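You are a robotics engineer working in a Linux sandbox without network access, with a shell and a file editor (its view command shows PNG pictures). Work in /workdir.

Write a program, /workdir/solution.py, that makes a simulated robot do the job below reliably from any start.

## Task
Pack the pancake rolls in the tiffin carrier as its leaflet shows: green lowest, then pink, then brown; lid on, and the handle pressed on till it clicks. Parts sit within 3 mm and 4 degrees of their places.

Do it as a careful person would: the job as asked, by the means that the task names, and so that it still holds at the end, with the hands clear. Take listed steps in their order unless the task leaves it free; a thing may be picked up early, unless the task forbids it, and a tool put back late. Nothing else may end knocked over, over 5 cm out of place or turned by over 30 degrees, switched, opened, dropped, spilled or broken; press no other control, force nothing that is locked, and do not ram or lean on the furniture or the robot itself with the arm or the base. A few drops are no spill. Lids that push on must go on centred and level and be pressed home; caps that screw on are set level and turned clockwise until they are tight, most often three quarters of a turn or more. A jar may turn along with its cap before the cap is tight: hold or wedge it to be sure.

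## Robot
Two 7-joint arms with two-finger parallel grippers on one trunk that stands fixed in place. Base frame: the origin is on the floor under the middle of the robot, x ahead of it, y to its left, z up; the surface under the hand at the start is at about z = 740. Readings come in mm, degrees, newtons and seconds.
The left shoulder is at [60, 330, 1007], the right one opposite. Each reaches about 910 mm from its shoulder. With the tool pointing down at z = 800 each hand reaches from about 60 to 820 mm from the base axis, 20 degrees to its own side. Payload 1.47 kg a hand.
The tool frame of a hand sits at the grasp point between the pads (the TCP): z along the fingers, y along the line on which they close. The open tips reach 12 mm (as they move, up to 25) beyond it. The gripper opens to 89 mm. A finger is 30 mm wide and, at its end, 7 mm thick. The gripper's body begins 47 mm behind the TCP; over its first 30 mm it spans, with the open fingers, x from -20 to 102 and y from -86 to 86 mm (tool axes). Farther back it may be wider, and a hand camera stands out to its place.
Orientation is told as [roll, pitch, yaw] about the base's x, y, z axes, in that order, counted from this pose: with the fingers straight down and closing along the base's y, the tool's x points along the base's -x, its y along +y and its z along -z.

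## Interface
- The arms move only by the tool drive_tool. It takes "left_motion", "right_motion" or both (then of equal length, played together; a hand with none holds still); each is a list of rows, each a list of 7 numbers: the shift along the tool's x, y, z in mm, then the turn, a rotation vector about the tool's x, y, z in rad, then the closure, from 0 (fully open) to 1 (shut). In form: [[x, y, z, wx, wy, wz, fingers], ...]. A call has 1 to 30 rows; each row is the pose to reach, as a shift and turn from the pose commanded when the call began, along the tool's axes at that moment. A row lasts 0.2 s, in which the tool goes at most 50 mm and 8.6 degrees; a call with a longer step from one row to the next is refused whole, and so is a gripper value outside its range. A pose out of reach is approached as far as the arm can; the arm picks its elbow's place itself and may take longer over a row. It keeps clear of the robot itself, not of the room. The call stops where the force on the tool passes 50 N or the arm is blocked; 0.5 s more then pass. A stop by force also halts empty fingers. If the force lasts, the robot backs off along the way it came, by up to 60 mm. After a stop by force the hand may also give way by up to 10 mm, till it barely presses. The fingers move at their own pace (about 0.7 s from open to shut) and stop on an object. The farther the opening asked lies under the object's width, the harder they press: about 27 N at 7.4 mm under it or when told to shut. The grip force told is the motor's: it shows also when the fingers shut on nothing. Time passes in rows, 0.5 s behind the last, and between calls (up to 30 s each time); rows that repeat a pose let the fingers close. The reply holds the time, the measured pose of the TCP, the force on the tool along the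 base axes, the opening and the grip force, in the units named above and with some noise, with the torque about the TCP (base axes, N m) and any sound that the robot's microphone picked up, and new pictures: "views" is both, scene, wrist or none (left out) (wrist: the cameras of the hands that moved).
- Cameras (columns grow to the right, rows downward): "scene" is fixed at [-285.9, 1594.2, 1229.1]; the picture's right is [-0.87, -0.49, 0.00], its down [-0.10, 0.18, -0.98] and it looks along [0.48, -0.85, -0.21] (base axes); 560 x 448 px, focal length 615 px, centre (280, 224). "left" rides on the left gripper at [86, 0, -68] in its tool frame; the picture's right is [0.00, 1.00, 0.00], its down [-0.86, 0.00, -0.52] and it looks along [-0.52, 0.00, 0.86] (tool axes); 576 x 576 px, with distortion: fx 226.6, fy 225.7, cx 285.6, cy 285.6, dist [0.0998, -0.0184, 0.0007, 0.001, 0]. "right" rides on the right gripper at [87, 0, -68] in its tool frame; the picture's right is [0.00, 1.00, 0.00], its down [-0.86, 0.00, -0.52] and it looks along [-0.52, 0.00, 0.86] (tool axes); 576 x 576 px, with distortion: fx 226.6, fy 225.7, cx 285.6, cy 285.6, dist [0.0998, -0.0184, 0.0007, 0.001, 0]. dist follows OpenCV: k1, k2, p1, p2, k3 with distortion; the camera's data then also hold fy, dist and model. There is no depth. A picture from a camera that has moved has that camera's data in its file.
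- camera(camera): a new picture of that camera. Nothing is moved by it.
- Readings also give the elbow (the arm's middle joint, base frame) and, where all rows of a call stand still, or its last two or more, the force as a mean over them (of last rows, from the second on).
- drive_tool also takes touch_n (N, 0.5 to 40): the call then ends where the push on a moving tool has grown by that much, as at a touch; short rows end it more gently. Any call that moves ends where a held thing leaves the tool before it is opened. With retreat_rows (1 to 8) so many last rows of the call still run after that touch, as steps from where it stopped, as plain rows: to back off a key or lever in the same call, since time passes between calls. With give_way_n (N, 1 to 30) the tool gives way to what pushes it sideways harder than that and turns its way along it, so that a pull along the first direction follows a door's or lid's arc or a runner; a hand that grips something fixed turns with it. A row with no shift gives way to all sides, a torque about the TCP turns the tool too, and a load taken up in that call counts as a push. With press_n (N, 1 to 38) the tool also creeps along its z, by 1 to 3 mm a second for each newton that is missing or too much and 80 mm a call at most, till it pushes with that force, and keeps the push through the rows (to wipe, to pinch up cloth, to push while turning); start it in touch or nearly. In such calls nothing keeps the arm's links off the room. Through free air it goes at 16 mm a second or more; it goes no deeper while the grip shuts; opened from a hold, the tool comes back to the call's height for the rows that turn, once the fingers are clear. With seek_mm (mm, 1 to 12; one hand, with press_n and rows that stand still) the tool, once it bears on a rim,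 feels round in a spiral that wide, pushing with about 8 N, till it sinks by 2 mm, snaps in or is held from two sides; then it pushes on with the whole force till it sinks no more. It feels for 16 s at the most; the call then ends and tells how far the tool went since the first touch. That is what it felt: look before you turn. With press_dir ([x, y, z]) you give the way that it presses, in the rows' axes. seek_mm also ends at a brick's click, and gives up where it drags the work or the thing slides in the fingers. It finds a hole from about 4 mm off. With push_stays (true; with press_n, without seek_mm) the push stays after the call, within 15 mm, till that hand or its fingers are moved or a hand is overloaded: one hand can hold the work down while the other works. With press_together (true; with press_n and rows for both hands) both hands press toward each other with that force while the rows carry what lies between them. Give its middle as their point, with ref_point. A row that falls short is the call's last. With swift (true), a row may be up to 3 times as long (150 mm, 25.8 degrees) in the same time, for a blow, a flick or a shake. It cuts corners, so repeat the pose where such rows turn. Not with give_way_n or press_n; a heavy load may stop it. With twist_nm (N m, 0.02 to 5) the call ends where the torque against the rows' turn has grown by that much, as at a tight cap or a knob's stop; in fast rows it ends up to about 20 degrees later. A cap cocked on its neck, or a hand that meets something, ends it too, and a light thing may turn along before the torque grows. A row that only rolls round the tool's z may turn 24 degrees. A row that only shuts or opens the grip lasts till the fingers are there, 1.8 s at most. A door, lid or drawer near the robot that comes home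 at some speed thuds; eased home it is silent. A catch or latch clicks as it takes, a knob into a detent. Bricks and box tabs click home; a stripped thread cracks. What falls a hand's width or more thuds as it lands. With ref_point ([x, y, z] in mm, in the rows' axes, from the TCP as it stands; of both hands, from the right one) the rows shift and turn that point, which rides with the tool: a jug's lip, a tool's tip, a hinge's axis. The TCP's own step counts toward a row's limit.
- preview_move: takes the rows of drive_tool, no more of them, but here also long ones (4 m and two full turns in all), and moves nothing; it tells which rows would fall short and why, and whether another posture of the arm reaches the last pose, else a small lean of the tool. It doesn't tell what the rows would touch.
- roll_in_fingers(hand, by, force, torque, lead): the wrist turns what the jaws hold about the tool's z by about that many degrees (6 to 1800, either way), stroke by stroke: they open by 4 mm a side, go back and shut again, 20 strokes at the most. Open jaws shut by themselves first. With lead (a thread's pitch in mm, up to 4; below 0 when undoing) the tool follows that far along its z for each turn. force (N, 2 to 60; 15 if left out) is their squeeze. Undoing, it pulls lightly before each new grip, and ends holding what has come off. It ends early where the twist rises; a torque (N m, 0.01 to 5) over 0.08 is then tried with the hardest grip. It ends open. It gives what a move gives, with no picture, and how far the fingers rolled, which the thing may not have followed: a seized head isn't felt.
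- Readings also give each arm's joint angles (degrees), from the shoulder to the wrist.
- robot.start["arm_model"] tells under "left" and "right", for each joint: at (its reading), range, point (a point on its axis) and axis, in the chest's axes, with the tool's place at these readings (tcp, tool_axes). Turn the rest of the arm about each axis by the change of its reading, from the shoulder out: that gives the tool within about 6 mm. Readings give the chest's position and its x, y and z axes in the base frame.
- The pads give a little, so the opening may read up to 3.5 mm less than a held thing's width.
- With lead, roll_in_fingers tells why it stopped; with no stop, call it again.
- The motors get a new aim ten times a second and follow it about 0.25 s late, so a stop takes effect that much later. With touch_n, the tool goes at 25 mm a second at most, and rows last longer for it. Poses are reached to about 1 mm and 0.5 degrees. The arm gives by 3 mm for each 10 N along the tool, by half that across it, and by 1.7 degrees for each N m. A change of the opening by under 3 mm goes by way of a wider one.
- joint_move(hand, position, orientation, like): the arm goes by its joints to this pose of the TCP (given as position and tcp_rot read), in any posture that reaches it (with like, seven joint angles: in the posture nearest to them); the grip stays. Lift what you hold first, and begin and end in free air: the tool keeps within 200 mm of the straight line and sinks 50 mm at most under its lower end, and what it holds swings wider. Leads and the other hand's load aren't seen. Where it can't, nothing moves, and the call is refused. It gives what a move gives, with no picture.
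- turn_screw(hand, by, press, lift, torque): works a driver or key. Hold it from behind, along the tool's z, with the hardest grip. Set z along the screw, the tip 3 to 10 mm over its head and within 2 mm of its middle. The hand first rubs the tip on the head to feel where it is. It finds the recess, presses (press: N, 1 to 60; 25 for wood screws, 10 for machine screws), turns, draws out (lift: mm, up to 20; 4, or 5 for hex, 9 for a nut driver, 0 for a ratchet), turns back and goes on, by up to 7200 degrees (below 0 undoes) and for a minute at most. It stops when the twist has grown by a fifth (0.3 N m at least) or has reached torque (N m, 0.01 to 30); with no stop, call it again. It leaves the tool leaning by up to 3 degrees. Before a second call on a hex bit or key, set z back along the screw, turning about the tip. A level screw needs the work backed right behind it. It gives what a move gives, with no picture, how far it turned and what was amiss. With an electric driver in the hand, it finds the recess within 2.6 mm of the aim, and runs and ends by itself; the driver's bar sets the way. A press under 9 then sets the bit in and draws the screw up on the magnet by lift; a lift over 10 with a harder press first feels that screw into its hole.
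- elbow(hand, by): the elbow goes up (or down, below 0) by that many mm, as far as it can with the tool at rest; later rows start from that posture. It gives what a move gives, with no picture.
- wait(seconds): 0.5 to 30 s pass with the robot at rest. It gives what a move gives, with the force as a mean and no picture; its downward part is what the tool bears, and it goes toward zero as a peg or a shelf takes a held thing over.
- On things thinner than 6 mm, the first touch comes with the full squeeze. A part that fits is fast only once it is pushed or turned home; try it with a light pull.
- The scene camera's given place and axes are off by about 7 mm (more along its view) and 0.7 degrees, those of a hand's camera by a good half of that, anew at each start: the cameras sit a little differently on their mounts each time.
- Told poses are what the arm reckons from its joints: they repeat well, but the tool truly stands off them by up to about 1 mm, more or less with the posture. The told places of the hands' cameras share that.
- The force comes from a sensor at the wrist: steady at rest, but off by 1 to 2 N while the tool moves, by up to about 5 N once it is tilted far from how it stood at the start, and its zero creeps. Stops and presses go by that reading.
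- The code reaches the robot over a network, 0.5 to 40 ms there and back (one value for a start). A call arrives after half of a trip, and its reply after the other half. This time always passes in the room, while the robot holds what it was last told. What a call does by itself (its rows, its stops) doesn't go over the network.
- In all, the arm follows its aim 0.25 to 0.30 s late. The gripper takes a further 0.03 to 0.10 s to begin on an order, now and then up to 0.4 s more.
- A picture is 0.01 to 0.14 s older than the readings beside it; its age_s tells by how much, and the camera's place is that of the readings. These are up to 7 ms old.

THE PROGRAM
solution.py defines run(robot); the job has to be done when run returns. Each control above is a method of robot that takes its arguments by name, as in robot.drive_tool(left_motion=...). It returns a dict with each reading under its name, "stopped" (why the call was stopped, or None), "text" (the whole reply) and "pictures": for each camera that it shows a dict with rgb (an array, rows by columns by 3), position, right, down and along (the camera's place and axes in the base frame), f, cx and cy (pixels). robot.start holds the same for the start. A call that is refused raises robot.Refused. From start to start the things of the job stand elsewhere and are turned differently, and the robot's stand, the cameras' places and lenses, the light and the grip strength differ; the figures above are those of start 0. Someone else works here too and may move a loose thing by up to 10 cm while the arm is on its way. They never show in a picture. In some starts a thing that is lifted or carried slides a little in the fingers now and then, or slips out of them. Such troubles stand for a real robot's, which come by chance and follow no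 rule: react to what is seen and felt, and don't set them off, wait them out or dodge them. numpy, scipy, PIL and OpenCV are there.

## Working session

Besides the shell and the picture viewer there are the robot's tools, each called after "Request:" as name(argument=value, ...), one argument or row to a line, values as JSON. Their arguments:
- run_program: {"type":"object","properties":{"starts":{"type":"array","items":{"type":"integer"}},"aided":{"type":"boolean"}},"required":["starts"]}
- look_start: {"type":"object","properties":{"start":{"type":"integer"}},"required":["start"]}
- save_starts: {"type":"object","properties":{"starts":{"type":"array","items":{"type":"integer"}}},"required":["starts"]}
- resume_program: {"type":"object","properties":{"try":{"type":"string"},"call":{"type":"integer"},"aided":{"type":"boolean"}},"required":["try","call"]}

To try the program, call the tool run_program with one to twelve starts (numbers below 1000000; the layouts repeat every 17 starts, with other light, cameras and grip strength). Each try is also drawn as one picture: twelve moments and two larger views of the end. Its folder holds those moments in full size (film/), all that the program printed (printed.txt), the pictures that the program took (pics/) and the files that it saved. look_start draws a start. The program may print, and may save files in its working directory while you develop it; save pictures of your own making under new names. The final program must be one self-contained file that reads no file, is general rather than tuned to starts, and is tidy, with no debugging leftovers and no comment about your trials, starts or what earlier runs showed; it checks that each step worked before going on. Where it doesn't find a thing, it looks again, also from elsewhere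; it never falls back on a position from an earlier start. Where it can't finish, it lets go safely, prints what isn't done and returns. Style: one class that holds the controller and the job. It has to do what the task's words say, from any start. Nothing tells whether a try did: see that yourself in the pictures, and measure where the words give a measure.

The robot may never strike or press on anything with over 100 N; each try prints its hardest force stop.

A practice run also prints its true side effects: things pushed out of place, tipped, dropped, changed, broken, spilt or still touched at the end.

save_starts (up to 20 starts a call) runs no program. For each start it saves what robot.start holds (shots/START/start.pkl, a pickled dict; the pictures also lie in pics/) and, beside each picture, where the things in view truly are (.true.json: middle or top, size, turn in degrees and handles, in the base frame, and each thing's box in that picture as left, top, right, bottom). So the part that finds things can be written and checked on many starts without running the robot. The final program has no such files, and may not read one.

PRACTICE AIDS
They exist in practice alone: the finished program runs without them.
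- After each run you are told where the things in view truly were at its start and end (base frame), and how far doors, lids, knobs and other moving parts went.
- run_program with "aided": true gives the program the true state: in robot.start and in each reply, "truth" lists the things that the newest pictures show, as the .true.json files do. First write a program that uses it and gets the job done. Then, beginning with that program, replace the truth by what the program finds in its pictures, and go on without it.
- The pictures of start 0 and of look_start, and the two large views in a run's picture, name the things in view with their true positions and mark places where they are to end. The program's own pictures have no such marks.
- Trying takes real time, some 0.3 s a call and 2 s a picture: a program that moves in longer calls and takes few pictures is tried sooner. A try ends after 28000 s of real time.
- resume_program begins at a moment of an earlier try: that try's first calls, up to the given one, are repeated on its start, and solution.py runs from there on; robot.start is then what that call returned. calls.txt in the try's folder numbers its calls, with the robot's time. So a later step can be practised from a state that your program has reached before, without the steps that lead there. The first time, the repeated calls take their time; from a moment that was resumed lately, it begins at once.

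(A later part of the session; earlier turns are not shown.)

```bash
cd /workdir && wc -l src/*.py && cat src/10_head.py src/20_parts.py src/30_core.py
```

```text
  225 src/10_head.py
  163 src/20_parts.py
  240 src/30_core.py
   76 src/40_look.py
  205 src/50_find.py
  184 src/60_watch.py
  230 src/70_handle.py
   98 src/75_adjust.py
  159 src/80_job.py
 1580 total
"""Packs pancake rolls into a tiffin carrier with two arms and their hand cameras.

The leaflet's order is kept: tin, three green rolls, tin, three pink, tin, three brown, lid, handle.
Lengths are in mm, angles in degrees, forces in N, and poses are 4 x 4 matrices in the base frame.
"""
import itertools
from contextlib import suppress
from functools import lru_cache, partial
from types import SimpleNamespace

import cv2
import numpy as np
from numpy.linalg import inv, norm
from scipy.optimize import least_squares
from scipy.spatial.transform import Rotation

# The robot.
SIDE = {"left": 1, "right": -1}
SHOULDER = {hand: np.array([60.0, 330.0 * side, 1007.0]) for hand, side in SIDE.items()}
PARKED = {hand: np.array([340.0, 360.0 * side, 1047.0]) for hand, side in SIDE.items()}
OTHER = {"left": "right", "right": "left"}
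FINGERS_DOWN = np.diag([-1.0, 1.0, -1.0])
FULL_OPENING = 89.0
CAMERA_IN_TOOL = np.array([86.0, 0.0, -68.0])
UPPER_ARM, FOREARM, WRIST_OFFSET, HAND_LENGTH = 298.0, 351.0, 76.0, 247.0
ELBOW_SWING = 33.0
HOVER, RETREAT = 60.0, 40.0
UP = np.array([0.0, 0.0, 1.0])

# The room, counted from the table's far right corner.
TABLE_Z = 740.0
WALL_GAP = 8.0
SHELF_DEPTH, SHELF_HEIGHT = 180.0, 485.0

# The parts. A part's x axis is its long one. Its origin is under its middle, but a roll's is in its middle.
TRAY_FLOOR = 4.0
BASE_HEIGHT = 5.0
POST_RADIUS = 80.8
POST_HEIGHT = 180.0
TIN_HEIGHT = 45.0
TIN_FLOOR = 4.0
LUG_HEIGHT = 33.5
BEDS, BED_PITCH = (-1, 1, 0), 42.0
ROLL_MIDDLE = 12.0
ASTRIDE_OPENING = 22
LIGHT_PINCH, FIRM_PINCH = 0.9, 3.0
LID_PLUG = 7.0
GRIP_HEIGHT = 58.5
SOCKET_DEPTH = 18.0
LEAFLET_LEAN = 24.0
OVER_POSTS = TABLE_Z + POST_HEIGHT + 12
LAYERS = ("green", "pink", "brown")
DRIFT_ALLOWED = {"tin": 1.4, "lid": 2.2}

# How far a believed pose may be off, along and about a part's own axes.
RESTING = (8, 8, 1, 0.3, 0.3, 8)
LOOSE = (4, 4, 3, 3, 3, 4)
FALLEN = (8, 8, 10, 10, 10, 8)
ROLLED = (8, 8, 10, 0.5, 12, 8)
PINCHED = (4, 0.5, 2, 0.3, 0.3, 0.2)

# How many pixels to either side of an outline its edges are sought, round by round.
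SEARCH = (12, 8, 5, 3, 2, 2)
WIDE_SEARCH = (18, 12, 8, 5, 3, 2)

# The places of the table that are searched.
MAP_STEP = 2.5
MAP = np.stack(np.mgrid[180:1150:MAP_STEP, -750:700:MAP_STEP, 0:1][..., 0], axis=-1)


def pose_of(position=(0, 0, 0), rotation=None, yaw=0.0):
    pose = np.eye(4)
    pose[:3, :3] = Rotation.from_euler("z", yaw, degrees=True).as_matrix() if rotation is None else rotation
    pose[:3, 3] = position
    return pose


def nudge(vector):
    """The pose made of a shift and a rotation vector."""
    return pose_of(vector[:3], Rotation.from_rotvec(vector[3:], degrees=True).as_matrix())


def shifted(pose, offset):
    return pose_of(pose[:3, 3] + offset, pose[:3, :3])


def backed_off(tool, distance):
    return shifted(tool, -distance * tool[:3, 2])


def upright(pose):
    return pose_of(pose[:3, 3], yaw=yaw_of(pose))


def among(thing, things):
    return any(thing is other for other in things)


def apply(pose, points):
    return np.asarray(points, float) @ pose[:3, :3].T + pose[:3, 3]


def unit(vectors):
    return vectors / np.maximum(norm(vectors, axis=-1, keepdims=True), 1e-9)


def wrap(angle, period=360.0):
    return (angle + period / 2) % period - period / 2


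def bearing(vector):
    return np.degrees(np.arctan2(vector[1], vector[0]))


def angle_between(first, second):
    return np.degrees(np.arccos(np.clip(unit(first) @ unit(second), -1, 1)))


def yaw_of(pose):
    return bearing(pose[:, 0])


def tilt_of(pose):
    return angle_between(pose[:3, 2], UP)


def gap(first, second):
    """Distance and angle between two poses."""
    turn = Rotation.from_matrix(first[:3, :3].T @ second[:3, :3])
    return norm(first[:3, 3] - second[:3, 3]), np.degrees(turn.magnitude())


def attitude(azimuth, lean=0.0, tilt=0.0):
    """Tool axes with the camera toward the azimuth, the hand leant to the left of it and tilted away from it."""
    return Rotation.from_euler("ZXY", [azimuth + 180, lean, tilt], degrees=True).as_matrix() @ FINGERS_DOWN


def ring(radius, z, count=72):
    angles = np.linspace(0, 2 * np.pi, count, endpoint=False)
    return np.c_[radius * np.cos(angles), radius * np.sin(angles), np.full(count, z)]


def block(*values):
    """All combinations of the values, one in each row."""
    return np.array(list(itertools.product(*values)), float)


def fingertip(opening):
    """How far the fingertips reach beyond the TCP."""
    return np.sqrt(55.0 ** 2 - (opening / 2 - 9) ** 2) - 29.8


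@lru_cache(maxsize=None)
def hand_shape(opening):
    """Points on each convex piece of a hand, in the tool frame. A piece joins two sections (x, x, y, y, z)."""
    y, tip = opening / 2, fingertip(opening)
    finger = [((-13, 13, y, y + 6.5, tip), (-15.5, 15.5, y, y + 7, tip - 3), 5),
              ((-15.5, 15.5, y, y + 7, tip - 3), (-15.5, 15.5, y, y + 7, tip - 40), 7),
              ((-9, 9, y + 7, y + 13.5, tip - 11), (-9, 9, y + 7, y + 13.5, tip - 45), 7),
              ((-15, 15, y + 3, y + 17.5, tip - 42), (-15, 15, 13, 28, -70), 9),
              ((-6, 6, y + 10, y + 18, tip - 49), (-6, 6, y + 20, y + 51, tip - 69), 9),
              ((-6, 6, y + 20, y + 51, tip - 69), (-6, 6, 40, 55, -80), 13)]
    body = [((-24, 28, -52, 52, -52), (-37, 37, -48, 48, -150), 14),
            ((-58, -35, -17, 17, -82), (-58, -35, -17, 17, -120), 14),
            ((72, 104, -14, 14, -66), (72, 108, -14, 14, -100), 14),
            ((70, 82, -6, 6, -88), (35, 45, -6, 6, -127), 14),
            ((-40, 40, -50, 50, -150), (-48, 48, -48, 48, -295), 18)]

    def surface(first, last, step):
        first, last = np.array(first, float), np.array(last, float)
        extent = np.maximum(first[[1, 3]] - first[[0, 2]], last[[1, 3]] - last[[0, 2]])
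        grid = block(*(np.linspace(0, 1, int(size / step) + 2) for size in (*extent, abs(last - first).max())))
        u, v, w = grid[((grid == 0) | (grid == 1)).any(axis=1)].T
        x0, x1, y0, y1, z = (first + np.outer(w, last - first)).T
        return np.c_[x0 + u * (x1 - x0), y0 + v * (y1 - y0), z]

    fingers = [surface(*piece) * [1, side, 1] for piece in finger for side in (1, -1)]
    return SimpleNamespace(fingers=fingers, points=np.vstack(fingers + [surface(*piece) for piece in body]))


def project(view, points):
    """Pixels of base-frame points. Those outside the lens's field land off the picture."""
    local = (np.asarray(points, float) - view.camera[:3, 3]) @ view.camera[:3, :3]
    flat = local[..., :2] / np.maximum(local[..., 2:], 1e-6)
    flat = flat / np.maximum(norm(flat, axis=-1, keepdims=True) / 2.0, 1.0)
    x, y = flat[..., 0], flat[..., 1]
    k1, k2, p1, p2, k3 = view.distortion
    r2 = x * x + y * y
    radial = 1 + r2 * (k1 + r2 * (k2 + r2 * k3))
    bent = np.stack([x * radial + 2 * p1 * x * y + p2 * (r2 + 2 * x * x),
                     y * radial + 2 * p2 * x * y + p1 * (r2 + 2 * y * y)], axis=-1)
    return bent * view.lens[[0, 1], [0, 1]] + view.lens[:2, 2]


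def sight_lines(view, pixels):
    """Directions of pixels in the camera's own axes."""
    pixels = np.asarray(pixels, float).reshape(-1, 1, 2)
    flat = cv2.undistortPointsIter(pixels, view.lens, view.distortion, None, None, (3, 30, 1e-4)).reshape(-1, 2)
    return unit(np.c_[flat, np.ones(len(flat))])


def on_level(view, pixels, z):
    """The points at height z that the pixels show."""
    lines, eye = sight_lines(view, pixels) @ view.camera[:3, :3].T, view.camera[:3, 3]
    return eye + lines * (z - eye[2]) / np.minimum(lines[:, 2:], -0.02)


def sample(image, pixels):
    """Image values at pixels, and zero outside of it."""
    grid = np.asarray(pixels, np.float32).reshape(len(pixels), -1, 2)
    return cv2.remap(image, grid, None, cv2.INTER_LINEAR).reshape(pixels.shape[:-1] + image.shape[2:])


def in_picture(view, points):
    """Which base-frame points lie in a view and beside the hand."""
    return sample(view.free, project(view, points)) > 0.99


def blur(image, sigma):
    return cv2.GaussianBlur(image, (0, 0), sigma)


def sureness(contrast):
    """From 0 to 1, how surely a contrast is an edge rather than grain."""
    return contrast ** 2 / (contrast ** 2 + 0.07 ** 2)


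def lathe(*profile):
    return np.vstack([ring(radius, z, 48) for radius, z in profile])


def roll_skin():
    section = ring(1, 0, 32)[:, :2]
    section = np.sign(section) * abs(section) ** 0.86 * [13.0, 12.3]
    profile = ((27.4, 1.0), (33.0, 0.9), (35.7, 0.7), (37.0, 0.4))
    return np.vstack([np.c_[np.full(32, end * x), section * scale] for x, scale in profile for end in (1, -1)])


def both(points, colour="", thickness=0.0):
    """An outline and its twin across the middle of the part."""
    return [(np.multiply(points, [side, side, 1]), colour, thickness) for side in (1, -1)]


def part(patch, solids, outlines, count=1, stance=(0, 0, 0, 0, 0, 0), falls=(), openings=None):
    """The model of a kind of part.

    patch: colour, height and size (or diameter) of what shows best from above.
    solids: spans of |x|, |y| and z (or of radius and z) and the rounding of the blocks that it is made of.
    outlines: points, colour and thickness of the convex pieces whose edges show in pictures.
    stance: its pose at rest, from the floor under the patch.
    falls: other poses in which it may lie after a fall.
    openings: of the fingers, to go round it, to hold it, as they then read, and to let it go.
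    """
    skin = np.vstack([points for points, _, _ in outlines])
    radius = max(norm([xs[1], ys[1] if ys else 0, zs[1]]) for xs, ys, zs, _ in solids)
    corners = np.vstack([block((-xs[1], xs[1]), (-(ys or xs)[1], (ys or xs)[1]), zs) for xs, ys, zs, _ in solids])
    return SimpleNamespace(patch=patch, solids=solids, outlines=outlines, count=count, openings=openings, skin=skin,
                           radius=radius, corners=corners, stance=nudge(stance), falls=[nudge(fall) for fall in falls])


def tray(length, width, colour):
    x, y = length / 2, width / 2
    return part(patch=(colour, 8, (length, width)),
                solids=[((-x, x), (-y, y), (-20, TRAY_FLOOR), 0), ((x - 8, x), (-y, y), (0, 12), 2),
                        ((-x, x), (y - 8, y), (0, 12), 2)],
                outlines=[(block((-x, x), (-y, y), [11]), colour, 0)])


WOODEN_GRIP = lathe((8.3, -44.7), (10.3, -42.6), (10.3, 42.6), (8.3, 44.7))[:, ::-1] + GRIP_HEIGHT * UP
PROPPED = [(0, 0, 17, *tilt) for tilt in ring(14, 0, 6)]

PARTS = {
    "red tray": tray(360, 350, "red"),
    "white tray": tray(320, 310, "grey"),
    "frame": part(
        patch=("grey", BASE_HEIGHT, (140,)),
        solids=[((-70, 70), None, (0, BASE_HEIGHT), 0), ((79, 82.6), (-8, 8), (0, POST_HEIGHT), 0)],
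        outlines=[(ring(70.5, BASE_HEIGHT), "grey", 0), *both(block((70, 82.5), (-8, 8), [4]), "grey"),
                  *both(np.vstack([block((79.5, 82.4), (-8, 8), (0, 172)), block((80, 82), (-3, 3), [POST_HEIGHT])]))]),
    "leaflet": part(
        patch=("grey", 5, (420, 40)), stance=(0, -15, 0, -LEAFLET_LEAN, 0, 0),
        solids=[((-210, 210), (-6, 6), (0, 297), 0)],
        outlines=[(block(x, [-6], z), "", 0) for x, z in (((-210, 210), [0]), ([-210], (0, 120)), ([210], (0, 120)))]),
    "tin": part(
        count=3, patch=("leaf", TIN_FLOOR + 3, (126,)), falls=PROPPED, openings=(24, 0, 6, 16),
        solids=[((-68, 68), None, (0, TIN_FLOOR), 0), ((68.4, 71.4), None, (0, TIN_HEIGHT), 1),
                ((70, 87), (10.5, 13.2), (LUG_HEIGHT, 41), 0), ((84.2, 87), (-13.2, 13.2), (LUG_HEIGHT, 41), 0),
                ((16.5, 25.5), (-51, 51), (1, 12), 4.4)],
        outlines=[(ring(70.1, 43.8), "dark", 1.2), (ring(70.1, 43.8), "light", -1.2),
                  (ring(65.2, TIN_FLOOR), "leaf", 0),
                  *both(block((70.5, 87), (-13.2, 13.2), [41])), *both(block((70.8, 84.4), (-10.6, 10.6), [41]))]),
    "lid": part(
        patch=("black", 30, (25,)), falls=PROPPED, openings=(45, 0, 25, 40),
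        solids=[((-73.5, 73.5), None, (4, 11), 3), ((-12, 12), None, (0, 36), 2)],
        outlines=[(ring(71.8, 11.5), "light", 0), (ring(72, 9), "dark", 1.3),
                  (lathe((12, 21.5), (12, 35), (10.5, 36)), "dark", 0)]),
    "handle": part(
        patch=("brown", GRIP_HEIGHT, (90, 20)), openings=(42, 0, 20.5, 38),
        falls=[(0, 0, 13, 93, 0, 0), (0, 0, 13, -93, 0, 0)],
        solids=[((-45, 45), (-10, 10), (48.5, 68.5), 9), ((74.7, 86.3), (-12.3, 12.3), (0, 22), 0),
                ((40, 62), (-3, 3), (54, 61.5), 3), ((65, 73), (-3, 3), (44, 52), 3), ((76, 84), (-3, 3), (20, 42), 3)],
        outlines=[(WOODEN_GRIP, "brown", 0), *both([[57.5, 0, GRIP_HEIGHT], [81, 0, 37.4]], thickness=3.1),
                  *both(block((74.8, 86), (-12.2, 12.2), (0, 22)))]),
    **{colour: part(
        count=3, patch=(colour, 14, (75, 28)), stance=(0, 0, ROLL_MIDDLE, 0, 0, 0), openings=(36, 24.4, 24.8, 29.2),
        solids=[((-37.5, 37.5), (-13.5, 13.5), (-12, 12), 11)],
        outlines=[(roll_skin(), colour, 0)]) for colour in LAYERS},
}

# Strokes of the shut fingertips in a roll's frame: the places and attitudes at which they may start, how far they rise
# after feeling the floor, and their way. One pushes a roll along. The other grazes its top, to turn it till it lies
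# flat.
PUSHING = SimpleNamespace(
    starts=block((-57, -63), [0], [14], (0, 90, 180, 270), (0, 15, -15, 30, -30), (-15, 0, 20, 40)),
    rise=0, way=(50, 0, 0))
FLATTENING = SimpleNamespace(
    starts=block([0], [-36], [0], (90, 270), (0, 25, -25), [0]),
    rise=2 * ROLL_MIDDLE + 1, way=(0, 76, 0))

# Spans of log(red / green), log(blue / green) and log(brightness), counted from the table's own.
COLOURS = {
    "table": ((-0.14, 0.09), (-0.16, 0.09), (-1.6, 1)),
    "grey": ((0.11, 0.33), (0.0, 0.3), (-0.9, 2)),
    "black": ((-0.2, 0.35), (0.05, 0.5), (-5, -0.9)),
    "red": ((0.8, 2), (-0.3, 0.2), (-2.5, 1)),
    "leaf": ((-0.9, -0.03), (-0.9, -0.16), (-2.8, -0.2)),
    "green": ((-0.7, 0.1), (-2, -0.4), (-2, 1)),
    "pink": ((0.42, 1.2), (0.18, 0.6), (-1.6, 1)),
    "brown": ((0.33, 0.9), (-0.5, 0.14), (-2.6, 0.5)),
}


def distance_to(thing, points):
    """Signed distances from base-frame points to a part."""
    x, y, z = np.moveaxis((points - thing.pose[:3, 3]) @ thing.pose[:3, :3], -1, 0)
    nearest = np.inf
    for xs, ys, zs, rounding in PARTS[thing.kind].solids:
        spans = ((abs(x), xs), (abs(y), ys), (z, zs)) if ys else ((np.hypot(x, y), xs), (z, zs))
        beyond = np.array([np.maximum(low - value, value - high) + rounding for value, (low, high) in spans])
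        nearest = np.minimum(nearest, norm(beyond.clip(0), axis=0) + beyond.max(axis=0).clip(None, 0) - rounding)
    return nearest


def silhouette(points, eye, spacing):
    """Points along the outline of a convex piece as an eye sees it, with tangents and outward normals."""
< truncated lines 357-364 >
...hsorted(ends, along)
    tangents = unit(sides[index])
    outline = corners[index] + sides[index] - tangents * (ends[index] - along)[:, None]
    return outline, tangents, unit(np.cross(tangents, outline - eye))


@lru_cache(maxsize=None)
def grips(kind, cramped=False):
    """The ways to hold a part: the tool's pose in the part's frame, and how awkward that is."""
    def grip(point, azimuth, lean, tilt, depth, penalty=0.0):
        axes = attitude(azimuth, lean, tilt)
        return (pose_of(point + axes[:, 2] * (depth - fingertip(PARTS[kind].openings[2])), axes),
                ((tilt - 14) / 28) ** 2 + (lean / 22) ** 2 + penalty)

    def roll_grip(azimuth, lean, tilt, shallow=0, off_middle=0):
        """The fingertips stay just off the floor, and what they cover of the roll's axis is centred."""
        depth = min(3.0, 11.5 - shallow - abs(lean) * 0.36 - abs(tilt) * 0.22)
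        covered = np.clip(depth / np.tan(np.radians(abs(tilt) + 0.1)), -8, 15.5)
        ahead = (np.sign(tilt) * (15.5 - covered) / 2 + off_middle) * np.cos(np.radians(azimuth))
        return grip([ahead, 0, 0], azimuth, lean, tilt, depth, (shallow / 5) ** 2 + abs(off_middle) / 10)

    if kind == "tin":
        return [grip([0, 69.5 * side, TIN_HEIGHT - 12], azimuth, 0, tilt, 12, 0.3 * (tilt < 10))
                for side, azimuth, tilt in block((1, -1), (0, 180), (-12, -4, 4, 19, 28, 35))]
    if kind == "lid":
        return [grip(27 * UP, azimuth, 0, tilt, 7 - tilt / 8)
                for azimuth, tilt in block(range(0, 360, 20), (5, 15, 25, 35, 45))]
    if kind == "handle":
        leans = [*range(-40, 41, 10), *((-110, -95, -80, 80, 95, 110) if cramped else ())]
        return [grip(GRIP_HEIGHT * UP, azimuth, lean, tilt, 12 if abs(lean) < 45 else 2.5)
                for azimuth, lean, tilt in block((0, 180), leans, range(-15, 36, 10))]
    if cramped:
        ways = block((0, 180), range(-20, 21, 5), range(-24, 49, 12), (0, 3.5, 7), (-12, 0, 12))
        return [roll_grip(*way) for way in ways if abs(way[1]) * 0.36 + way[3] < 11]
    leans, tilts = (-18, -15, -7, 0, 7, 15, 18), (-22, -10, 0, 10, 19, 25, 31, 37)
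    return [roll_grip(*way) for way in block((0, 180), leans, tilts)]


class TiffinPacker:
    """The controller of both arms and the packing job.

    One hand works at a time while the other is parked. An attempt that goes wrong raises RuntimeError and is made anew.
    """

    def __init__(self, robot):
        self.robot = robot
        self.state = robot.start
        self.hand = "left"
        self.opening = {hand: FULL_OPENING for hand in SIDE}
        self.mount = {hand: np.eye(4) for hand in SIDE}
        self.table_colour = {}
        self.on_table = np.zeros(MAP.shape[:2], bool)
        self.corner = MAP[-1, 0] + TABLE_Z * UP
        self.things = [SimpleNamespace(kind=kind, pose=None, pinch=LIGHT_PINCH)
                       for kind in PARTS for _ in range(PARTS[kind].count)]
        self.frame = self.of_kind("frame")[0]
        self.stack = [self.frame]
        self.packed_rolls = []
        self.load = None
        self.in_hand = np.eye(4)
        self.errands = []
        self.unchecked = None
        self.attempts = {hand: [] for hand in SIDE}
        self.eased = []
        self.tumbled = []
        self.sounds = []

    def of_kind(self, kind):
        return [thing for thing in self.things if thing.kind == kind]

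    def others(self, *these):
        """The parts whose places are known, but for these."""
        return [thing for thing in self.things if thing.pose is not None and not among(thing, these)]

    # ---------------------------------------------------------------- moving

    @property
    def tool(self):
        """The measured pose of the working hand."""
        turn = Rotation.from_euler("xyz", self.reading("tcp_rot"), degrees=True)
        return pose_of(self.reading("position"), turn.as_matrix() @ FINGERS_DOWN)

    def reading(self, name):
        return self.state[f"{self.hand}_{name}"]

    def drive(self, poses, **options):
        """Plays one row for each pose, and tells why the call stopped, if it did."""
        back, closure = inv(self.tool), 1 - self.opening[self.hand] / FULL_OPENING
        steps = [back @ pose for pose in poses]
        rows = [np.r_[step[:3, 3], Rotation.from_matrix(step[:3, :3]).as_rotvec(), closure].tolist() for step in steps]
        self.state = self.robot.drive_tool(**{f"{self.hand}_motion": rows}, **options)
        self.sounds += [line for line in self.state["text"].splitlines() if line.startswith("heard")]
        if self.load:
            self.load.pose = self.tool @ self.in_hand
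        return self.state["stopped"]

    def coordinates(self, pose):
        """Position and attitude angles, with the azimuth counted so that the wrist never crosses its end stop."""
        azimuth, lean, tilt = Rotation.from_matrix(pose[:3, :3] @ FINGERS_DOWN).as_euler("ZXY", degrees=True)
        ahead = bearing(pose[:3, 3] - SHOULDER[self.hand]) + 15 * SIDE[self.hand]
        return np.r_[pose[:3, 3], ahead + wrap(azimuth - 180 - ahead), lean, tilt]

    def between(self, waypoints, step):
        """Poses along straight legs, a row apart."""
        poses = []
        for start, end in zip(waypoints, waypoints[1:]):
            start, end = self.coordinates(start), self.coordinates(end)
            change = abs(end - start)
            count = int(np.ceil(max(norm(change[:3]) / step, (change[3] + norm(change[4:])) / 7.5)))
            poses += [pose_of(at[:3], attitude(*at[3:])) for at in np.linspace(start, end, count + 1)[1:]]
        return poses

    def move(self, *waypoints, step=35.0, **options):
        """Goes straight through the waypoints, and tells why it stopped short, if it did."""
        poses = self.between([self.tool, *waypoints], step) + [waypoints[-1]]
        while poses:
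            count = self.mind_elbow(poses[:30]) if step > 20 else 30
            stopped = self.drive(poses[:count], **options)
            if stopped and "left the tool" in stopped and not self.load:
                return self.move(*waypoints, step=step, **options)
            if stopped:
                return stopped
            poses = poses[count:]
        return None

    def links(self, joints):
        """A point on each joint's axis, the axes and the tool's pose, for joint angles of the working arm."""
        model, points, axes = self.robot.start["arm_model"][self.hand], [], []
        link = pose_of(self.robot.start["chest position"])
        for angle, point, axis in zip(np.subtract(joints, model["at"]), model["point"], model["axis"]):
            points.append(apply(link, point))
            axes.append(link[:3, :3] @ axis)
            turn = Rotation.from_rotvec(np.multiply(axis, angle), degrees=True).as_matrix()
            link = link @ pose_of(point - turn @ point, turn)
        return np.array(points), np.array(axes), link @ pose_of(model["tcp"], np.transpose(model["tool_axes"]))

    def swing(self, joints):
        """How far the elbow is swung inward, and how far it has to rise to get nearer to its usual swing."""
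        shoulder, _, _, elbow, wrist, _, _ = self.links(joints)[0]
        inward = unit(np.cross(wrist - shoulder, UP))
        upward = unit(np.cross(inward, wrist - shoulder))
        offset = [(elbow - shoulder) @ upward, (elbow - shoulder) @ inward * SIDE[self.hand]]
        wanted = np.radians(ELBOW_SWING) if offset[1] > 0 else 0.0
        return bearing(offset), (norm(offset) * np.cos(wanted) - offset[0]) * upward[2]

    def mind_elbow(self, poses):
        """Keeps the elbow inward, off the side wall. Tells through how many of the poses it will stay there."""
        swing, rise = self.swing(self.reading("joint angles"))
        if abs(swing - ELBOW_SWING) > 10 and abs(rise) > 5:
            self.state = self.robot.elbow(hand=self.hand, by=float(rise))
        joints = np.array(self.reading("joint angles"), float)
        allowed = max(18.0, abs(self.swing(joints)[0] - ELBOW_SWING) + 4)
        for count, pose in enumerate(poses):
            points, axes, tool = self.links(joints)
            miss = np.r_[(pose - tool)[:3, 3], Rotation.from_matrix(pose[:3, :3] @ tool[:3, :3].T).as_rotvec()]
            jacobian = np.c_[np.cross(axes, tool[:3, 3] - points), axes].T
            joints += np.degrees(np.linalg.pinv(jacobian) @ miss)
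            if abs(self.swing(joints)[0] - ELBOW_SWING) > allowed:
                return max(count, 1)
        return len(poses)

    def set_opening(self, opening, rest=1):
        """Moves the fingers alone, and lets them come to rest for so many seconds."""
        self.opening[self.hand] = opening
        for _ in range(3):
            if not self.drive([self.tool] * 5 * rest):
                return

    @staticmethod
    def arm_at(tool, hand):
        """Where the elbow, the wrist and the back of the hand are for a pose of the tool."""
        axis, shoulder, swing = tool[:3, 2], SHOULDER[hand], np.radians(ELBOW_SWING * SIDE[hand])
        back, elbow = tool[:3, 3] - HAND_LENGTH * axis, shoulder + [50, -120 * SIDE[hand], 120]
        for _ in range(2):
            wrist = back - WRIST_OFFSET * unit(back - elbow - axis * ((back - elbow) @ axis))
            span, out = norm(wrist - shoulder), unit(wrist - shoulder)
            bend = np.arccos(np.clip((UPPER_ARM ** 2 + span ** 2 - FOREARM ** 2) / (2 * UPPER_ARM * span), -1, 1))
            aside = unit(np.cos(swing) * (UP - out * out[2]) + np.sin(swing) * np.array([out[1], -out[0], 0]))
            elbow = shoulder + UPPER_ARM * (np.cos(bend) * out + np.sin(bend) * aside)
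        return elbow, wrist, back

    def strain(self, tool, hand):
        """How hard a pose is for an arm while the other is parked: zero when easy, and one at the limit."""
        elbow, wrist, back = self.arm_at(tool, hand)
        span, forearm = norm(wrist - SHOULDER[hand]), wrist - elbow
        twist = angle_between(back - wrist, tool[:3, 0])
        kink = np.degrees(np.arctan2(unit(back - wrist) @ forearm, tool[:3, 2] @ forearm))
        roll = angle_between(np.cross(forearm, tool[:3, 2]), np.cross(forearm, -UP))
        apart = norm((np.array([tool[:3, 3], back]) - PARKED[OTHER[hand]] - [30, 0, 0])[:, :2], axis=1).min()
        return max(0.0, (span - 590) / 50, (330 - span) / 70, (twist - 100) / 50, (40 - kink) / 25, (roll - 80) / 30,
                   (105 - tilt_of(tool)) / 10, (320 - apart) / 100)

    def room_for(self, points, *ignored):
        """The least distance from points to the table, the walls, the shelf and the parts, up to 40 mm."""
        x, y, z = (points - self.corner).T
        shelf = np.hypot((-SHELF_DEPTH - x).clip(0), (SHELF_HEIGHT - z).clip(0))
        least = min(40.0, z.min(), WALL_GAP - x.max(), WALL_GAP + y.min(), shelf.min() - 10)
        for thing in self.others(*ignored):
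            corners = apply(thing.pose, PARTS[thing.kind].corners)
            low, high = corners.min(axis=0) - abs(least), corners.max(axis=0) + abs(least)
            near = points[points[:, 2] < high[2]]
            near = near[((near > low) & (near < high)).all(axis=1)]
            if len(near):
                least = min(least, distance_to(thing, near).min())
        return least

    def hand_points(self, tools, hand, opening, stride=1):
        """Points on the hand and under the forearm, at each of the poses."""
        points = []
        for tool in tools:
            elbow, wrist, _ = self.arm_at(tool, hand)
            forearm = np.linspace(wrist, elbow, 8)[:, None] + 55 * np.vstack([np.eye(3), -np.eye(3)])
            points += [apply(tool, hand_shape(round(opening)).points[::stride]), forearm.reshape(-1, 3)]
        return np.vstack(points)

    def free_room(self, tools):
        """The room that the working hand and its load have at these poses; negative if one is out of reach."""
        strain = max(self.strain(tool, self.hand) for tool in tools)
        if strain > 1.2:
            return -100 * strain
        opening = max(self.opening[self.hand], self.reading("grip_width"))
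        load = [apply(tool @ self.in_hand, PARTS[self.load.kind].skin[::2]) for tool in tools] if self.load else []
        return self.room_for(np.vstack([self.hand_points(tools, self.hand, opening, 3), *load]), self.load)

    def headroom(self, tool):
        """How far the hand and its load are above the posts at a pose."""
        points = [hand_shape(round(self.opening[self.hand])).points]
        points += [apply(self.in_hand, PARTS[self.load.kind].skin)] if self.load else []
        return apply(tool, np.vstack(points))[:, 2].min() - OVER_POSTS

    def arches(self, start, goal):
        """Ways over the posts, the shortest first. In the later ones the hand points straight down while it turns."""
        def raised(pose, extra, pull):
            inward = unit((SHOULDER[self.hand] - pose[:3, 3]) * [1, 1, 0])
            return shifted(pose, max(extra - self.headroom(pose), 0) * UP + pull * inward)

        def plumb(pose):
            return pose_of(pose[:3, 3], attitude(self.coordinates(pose)[3]))

        for outset, arrival in (([start], [goal]), ([start, plumb(start)], [plumb(goal), goal])):
            for extra, first, second in sorted(block((0, 40), (0, 40, 80), (0, 40, 80)), key=sum):
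                yield ([raised(pose, extra, first) for pose in outset]
                       + [raised(pose, extra, second) for pose in arrival])

    def travel(self, goal):
        """Goes to a pose by an arch over the posts, wherever they may stand by now, and feels its way down."""
        start, best, most = self.tool, None, -np.inf
        wanted = min(15.0, self.free_room([start]) - 2, self.free_room([goal]) - 2)
        for arch in self.arches(start, goal):
            room = self.free_room(self.between([start, *arch, goal], 25) + [goal])
            if room > most + 1:
                best, most = arch, room
            if room >= wanted:
                break
        if most < min(wanted, 1.0):
            raise RuntimeError("the hand has no clear way")
        if self.headroom(goal) > -5:
            stopped = self.move(*best, goal)
        else:
            stopped = self.move(*best) or self.move(goal, step=25, touch_n=3)
        if stopped or gap(self.tool, goal)[0] > 8:
            raise RuntimeError("the hand was stopped on its way")

    def park(self):
        self.travel(pose_of(PARKED[self.hand], attitude(0)))

    def work_with(self, hand):
        if hand != self.hand:
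            self.park()
            self.hand = hand

    def unwind(self):
        """Brings the arm by its joints into a posture with the elbow inward and the camera in front."""
        self.state = self.robot.joint_move(hand=self.hand, position=[540, 240 * SIDE[self.hand], TABLE_Z + 340],
                                           orientation=[0, 0, 180], like=[-91, -16, 92, 97, 16, 82, 0])
        self.park()
```

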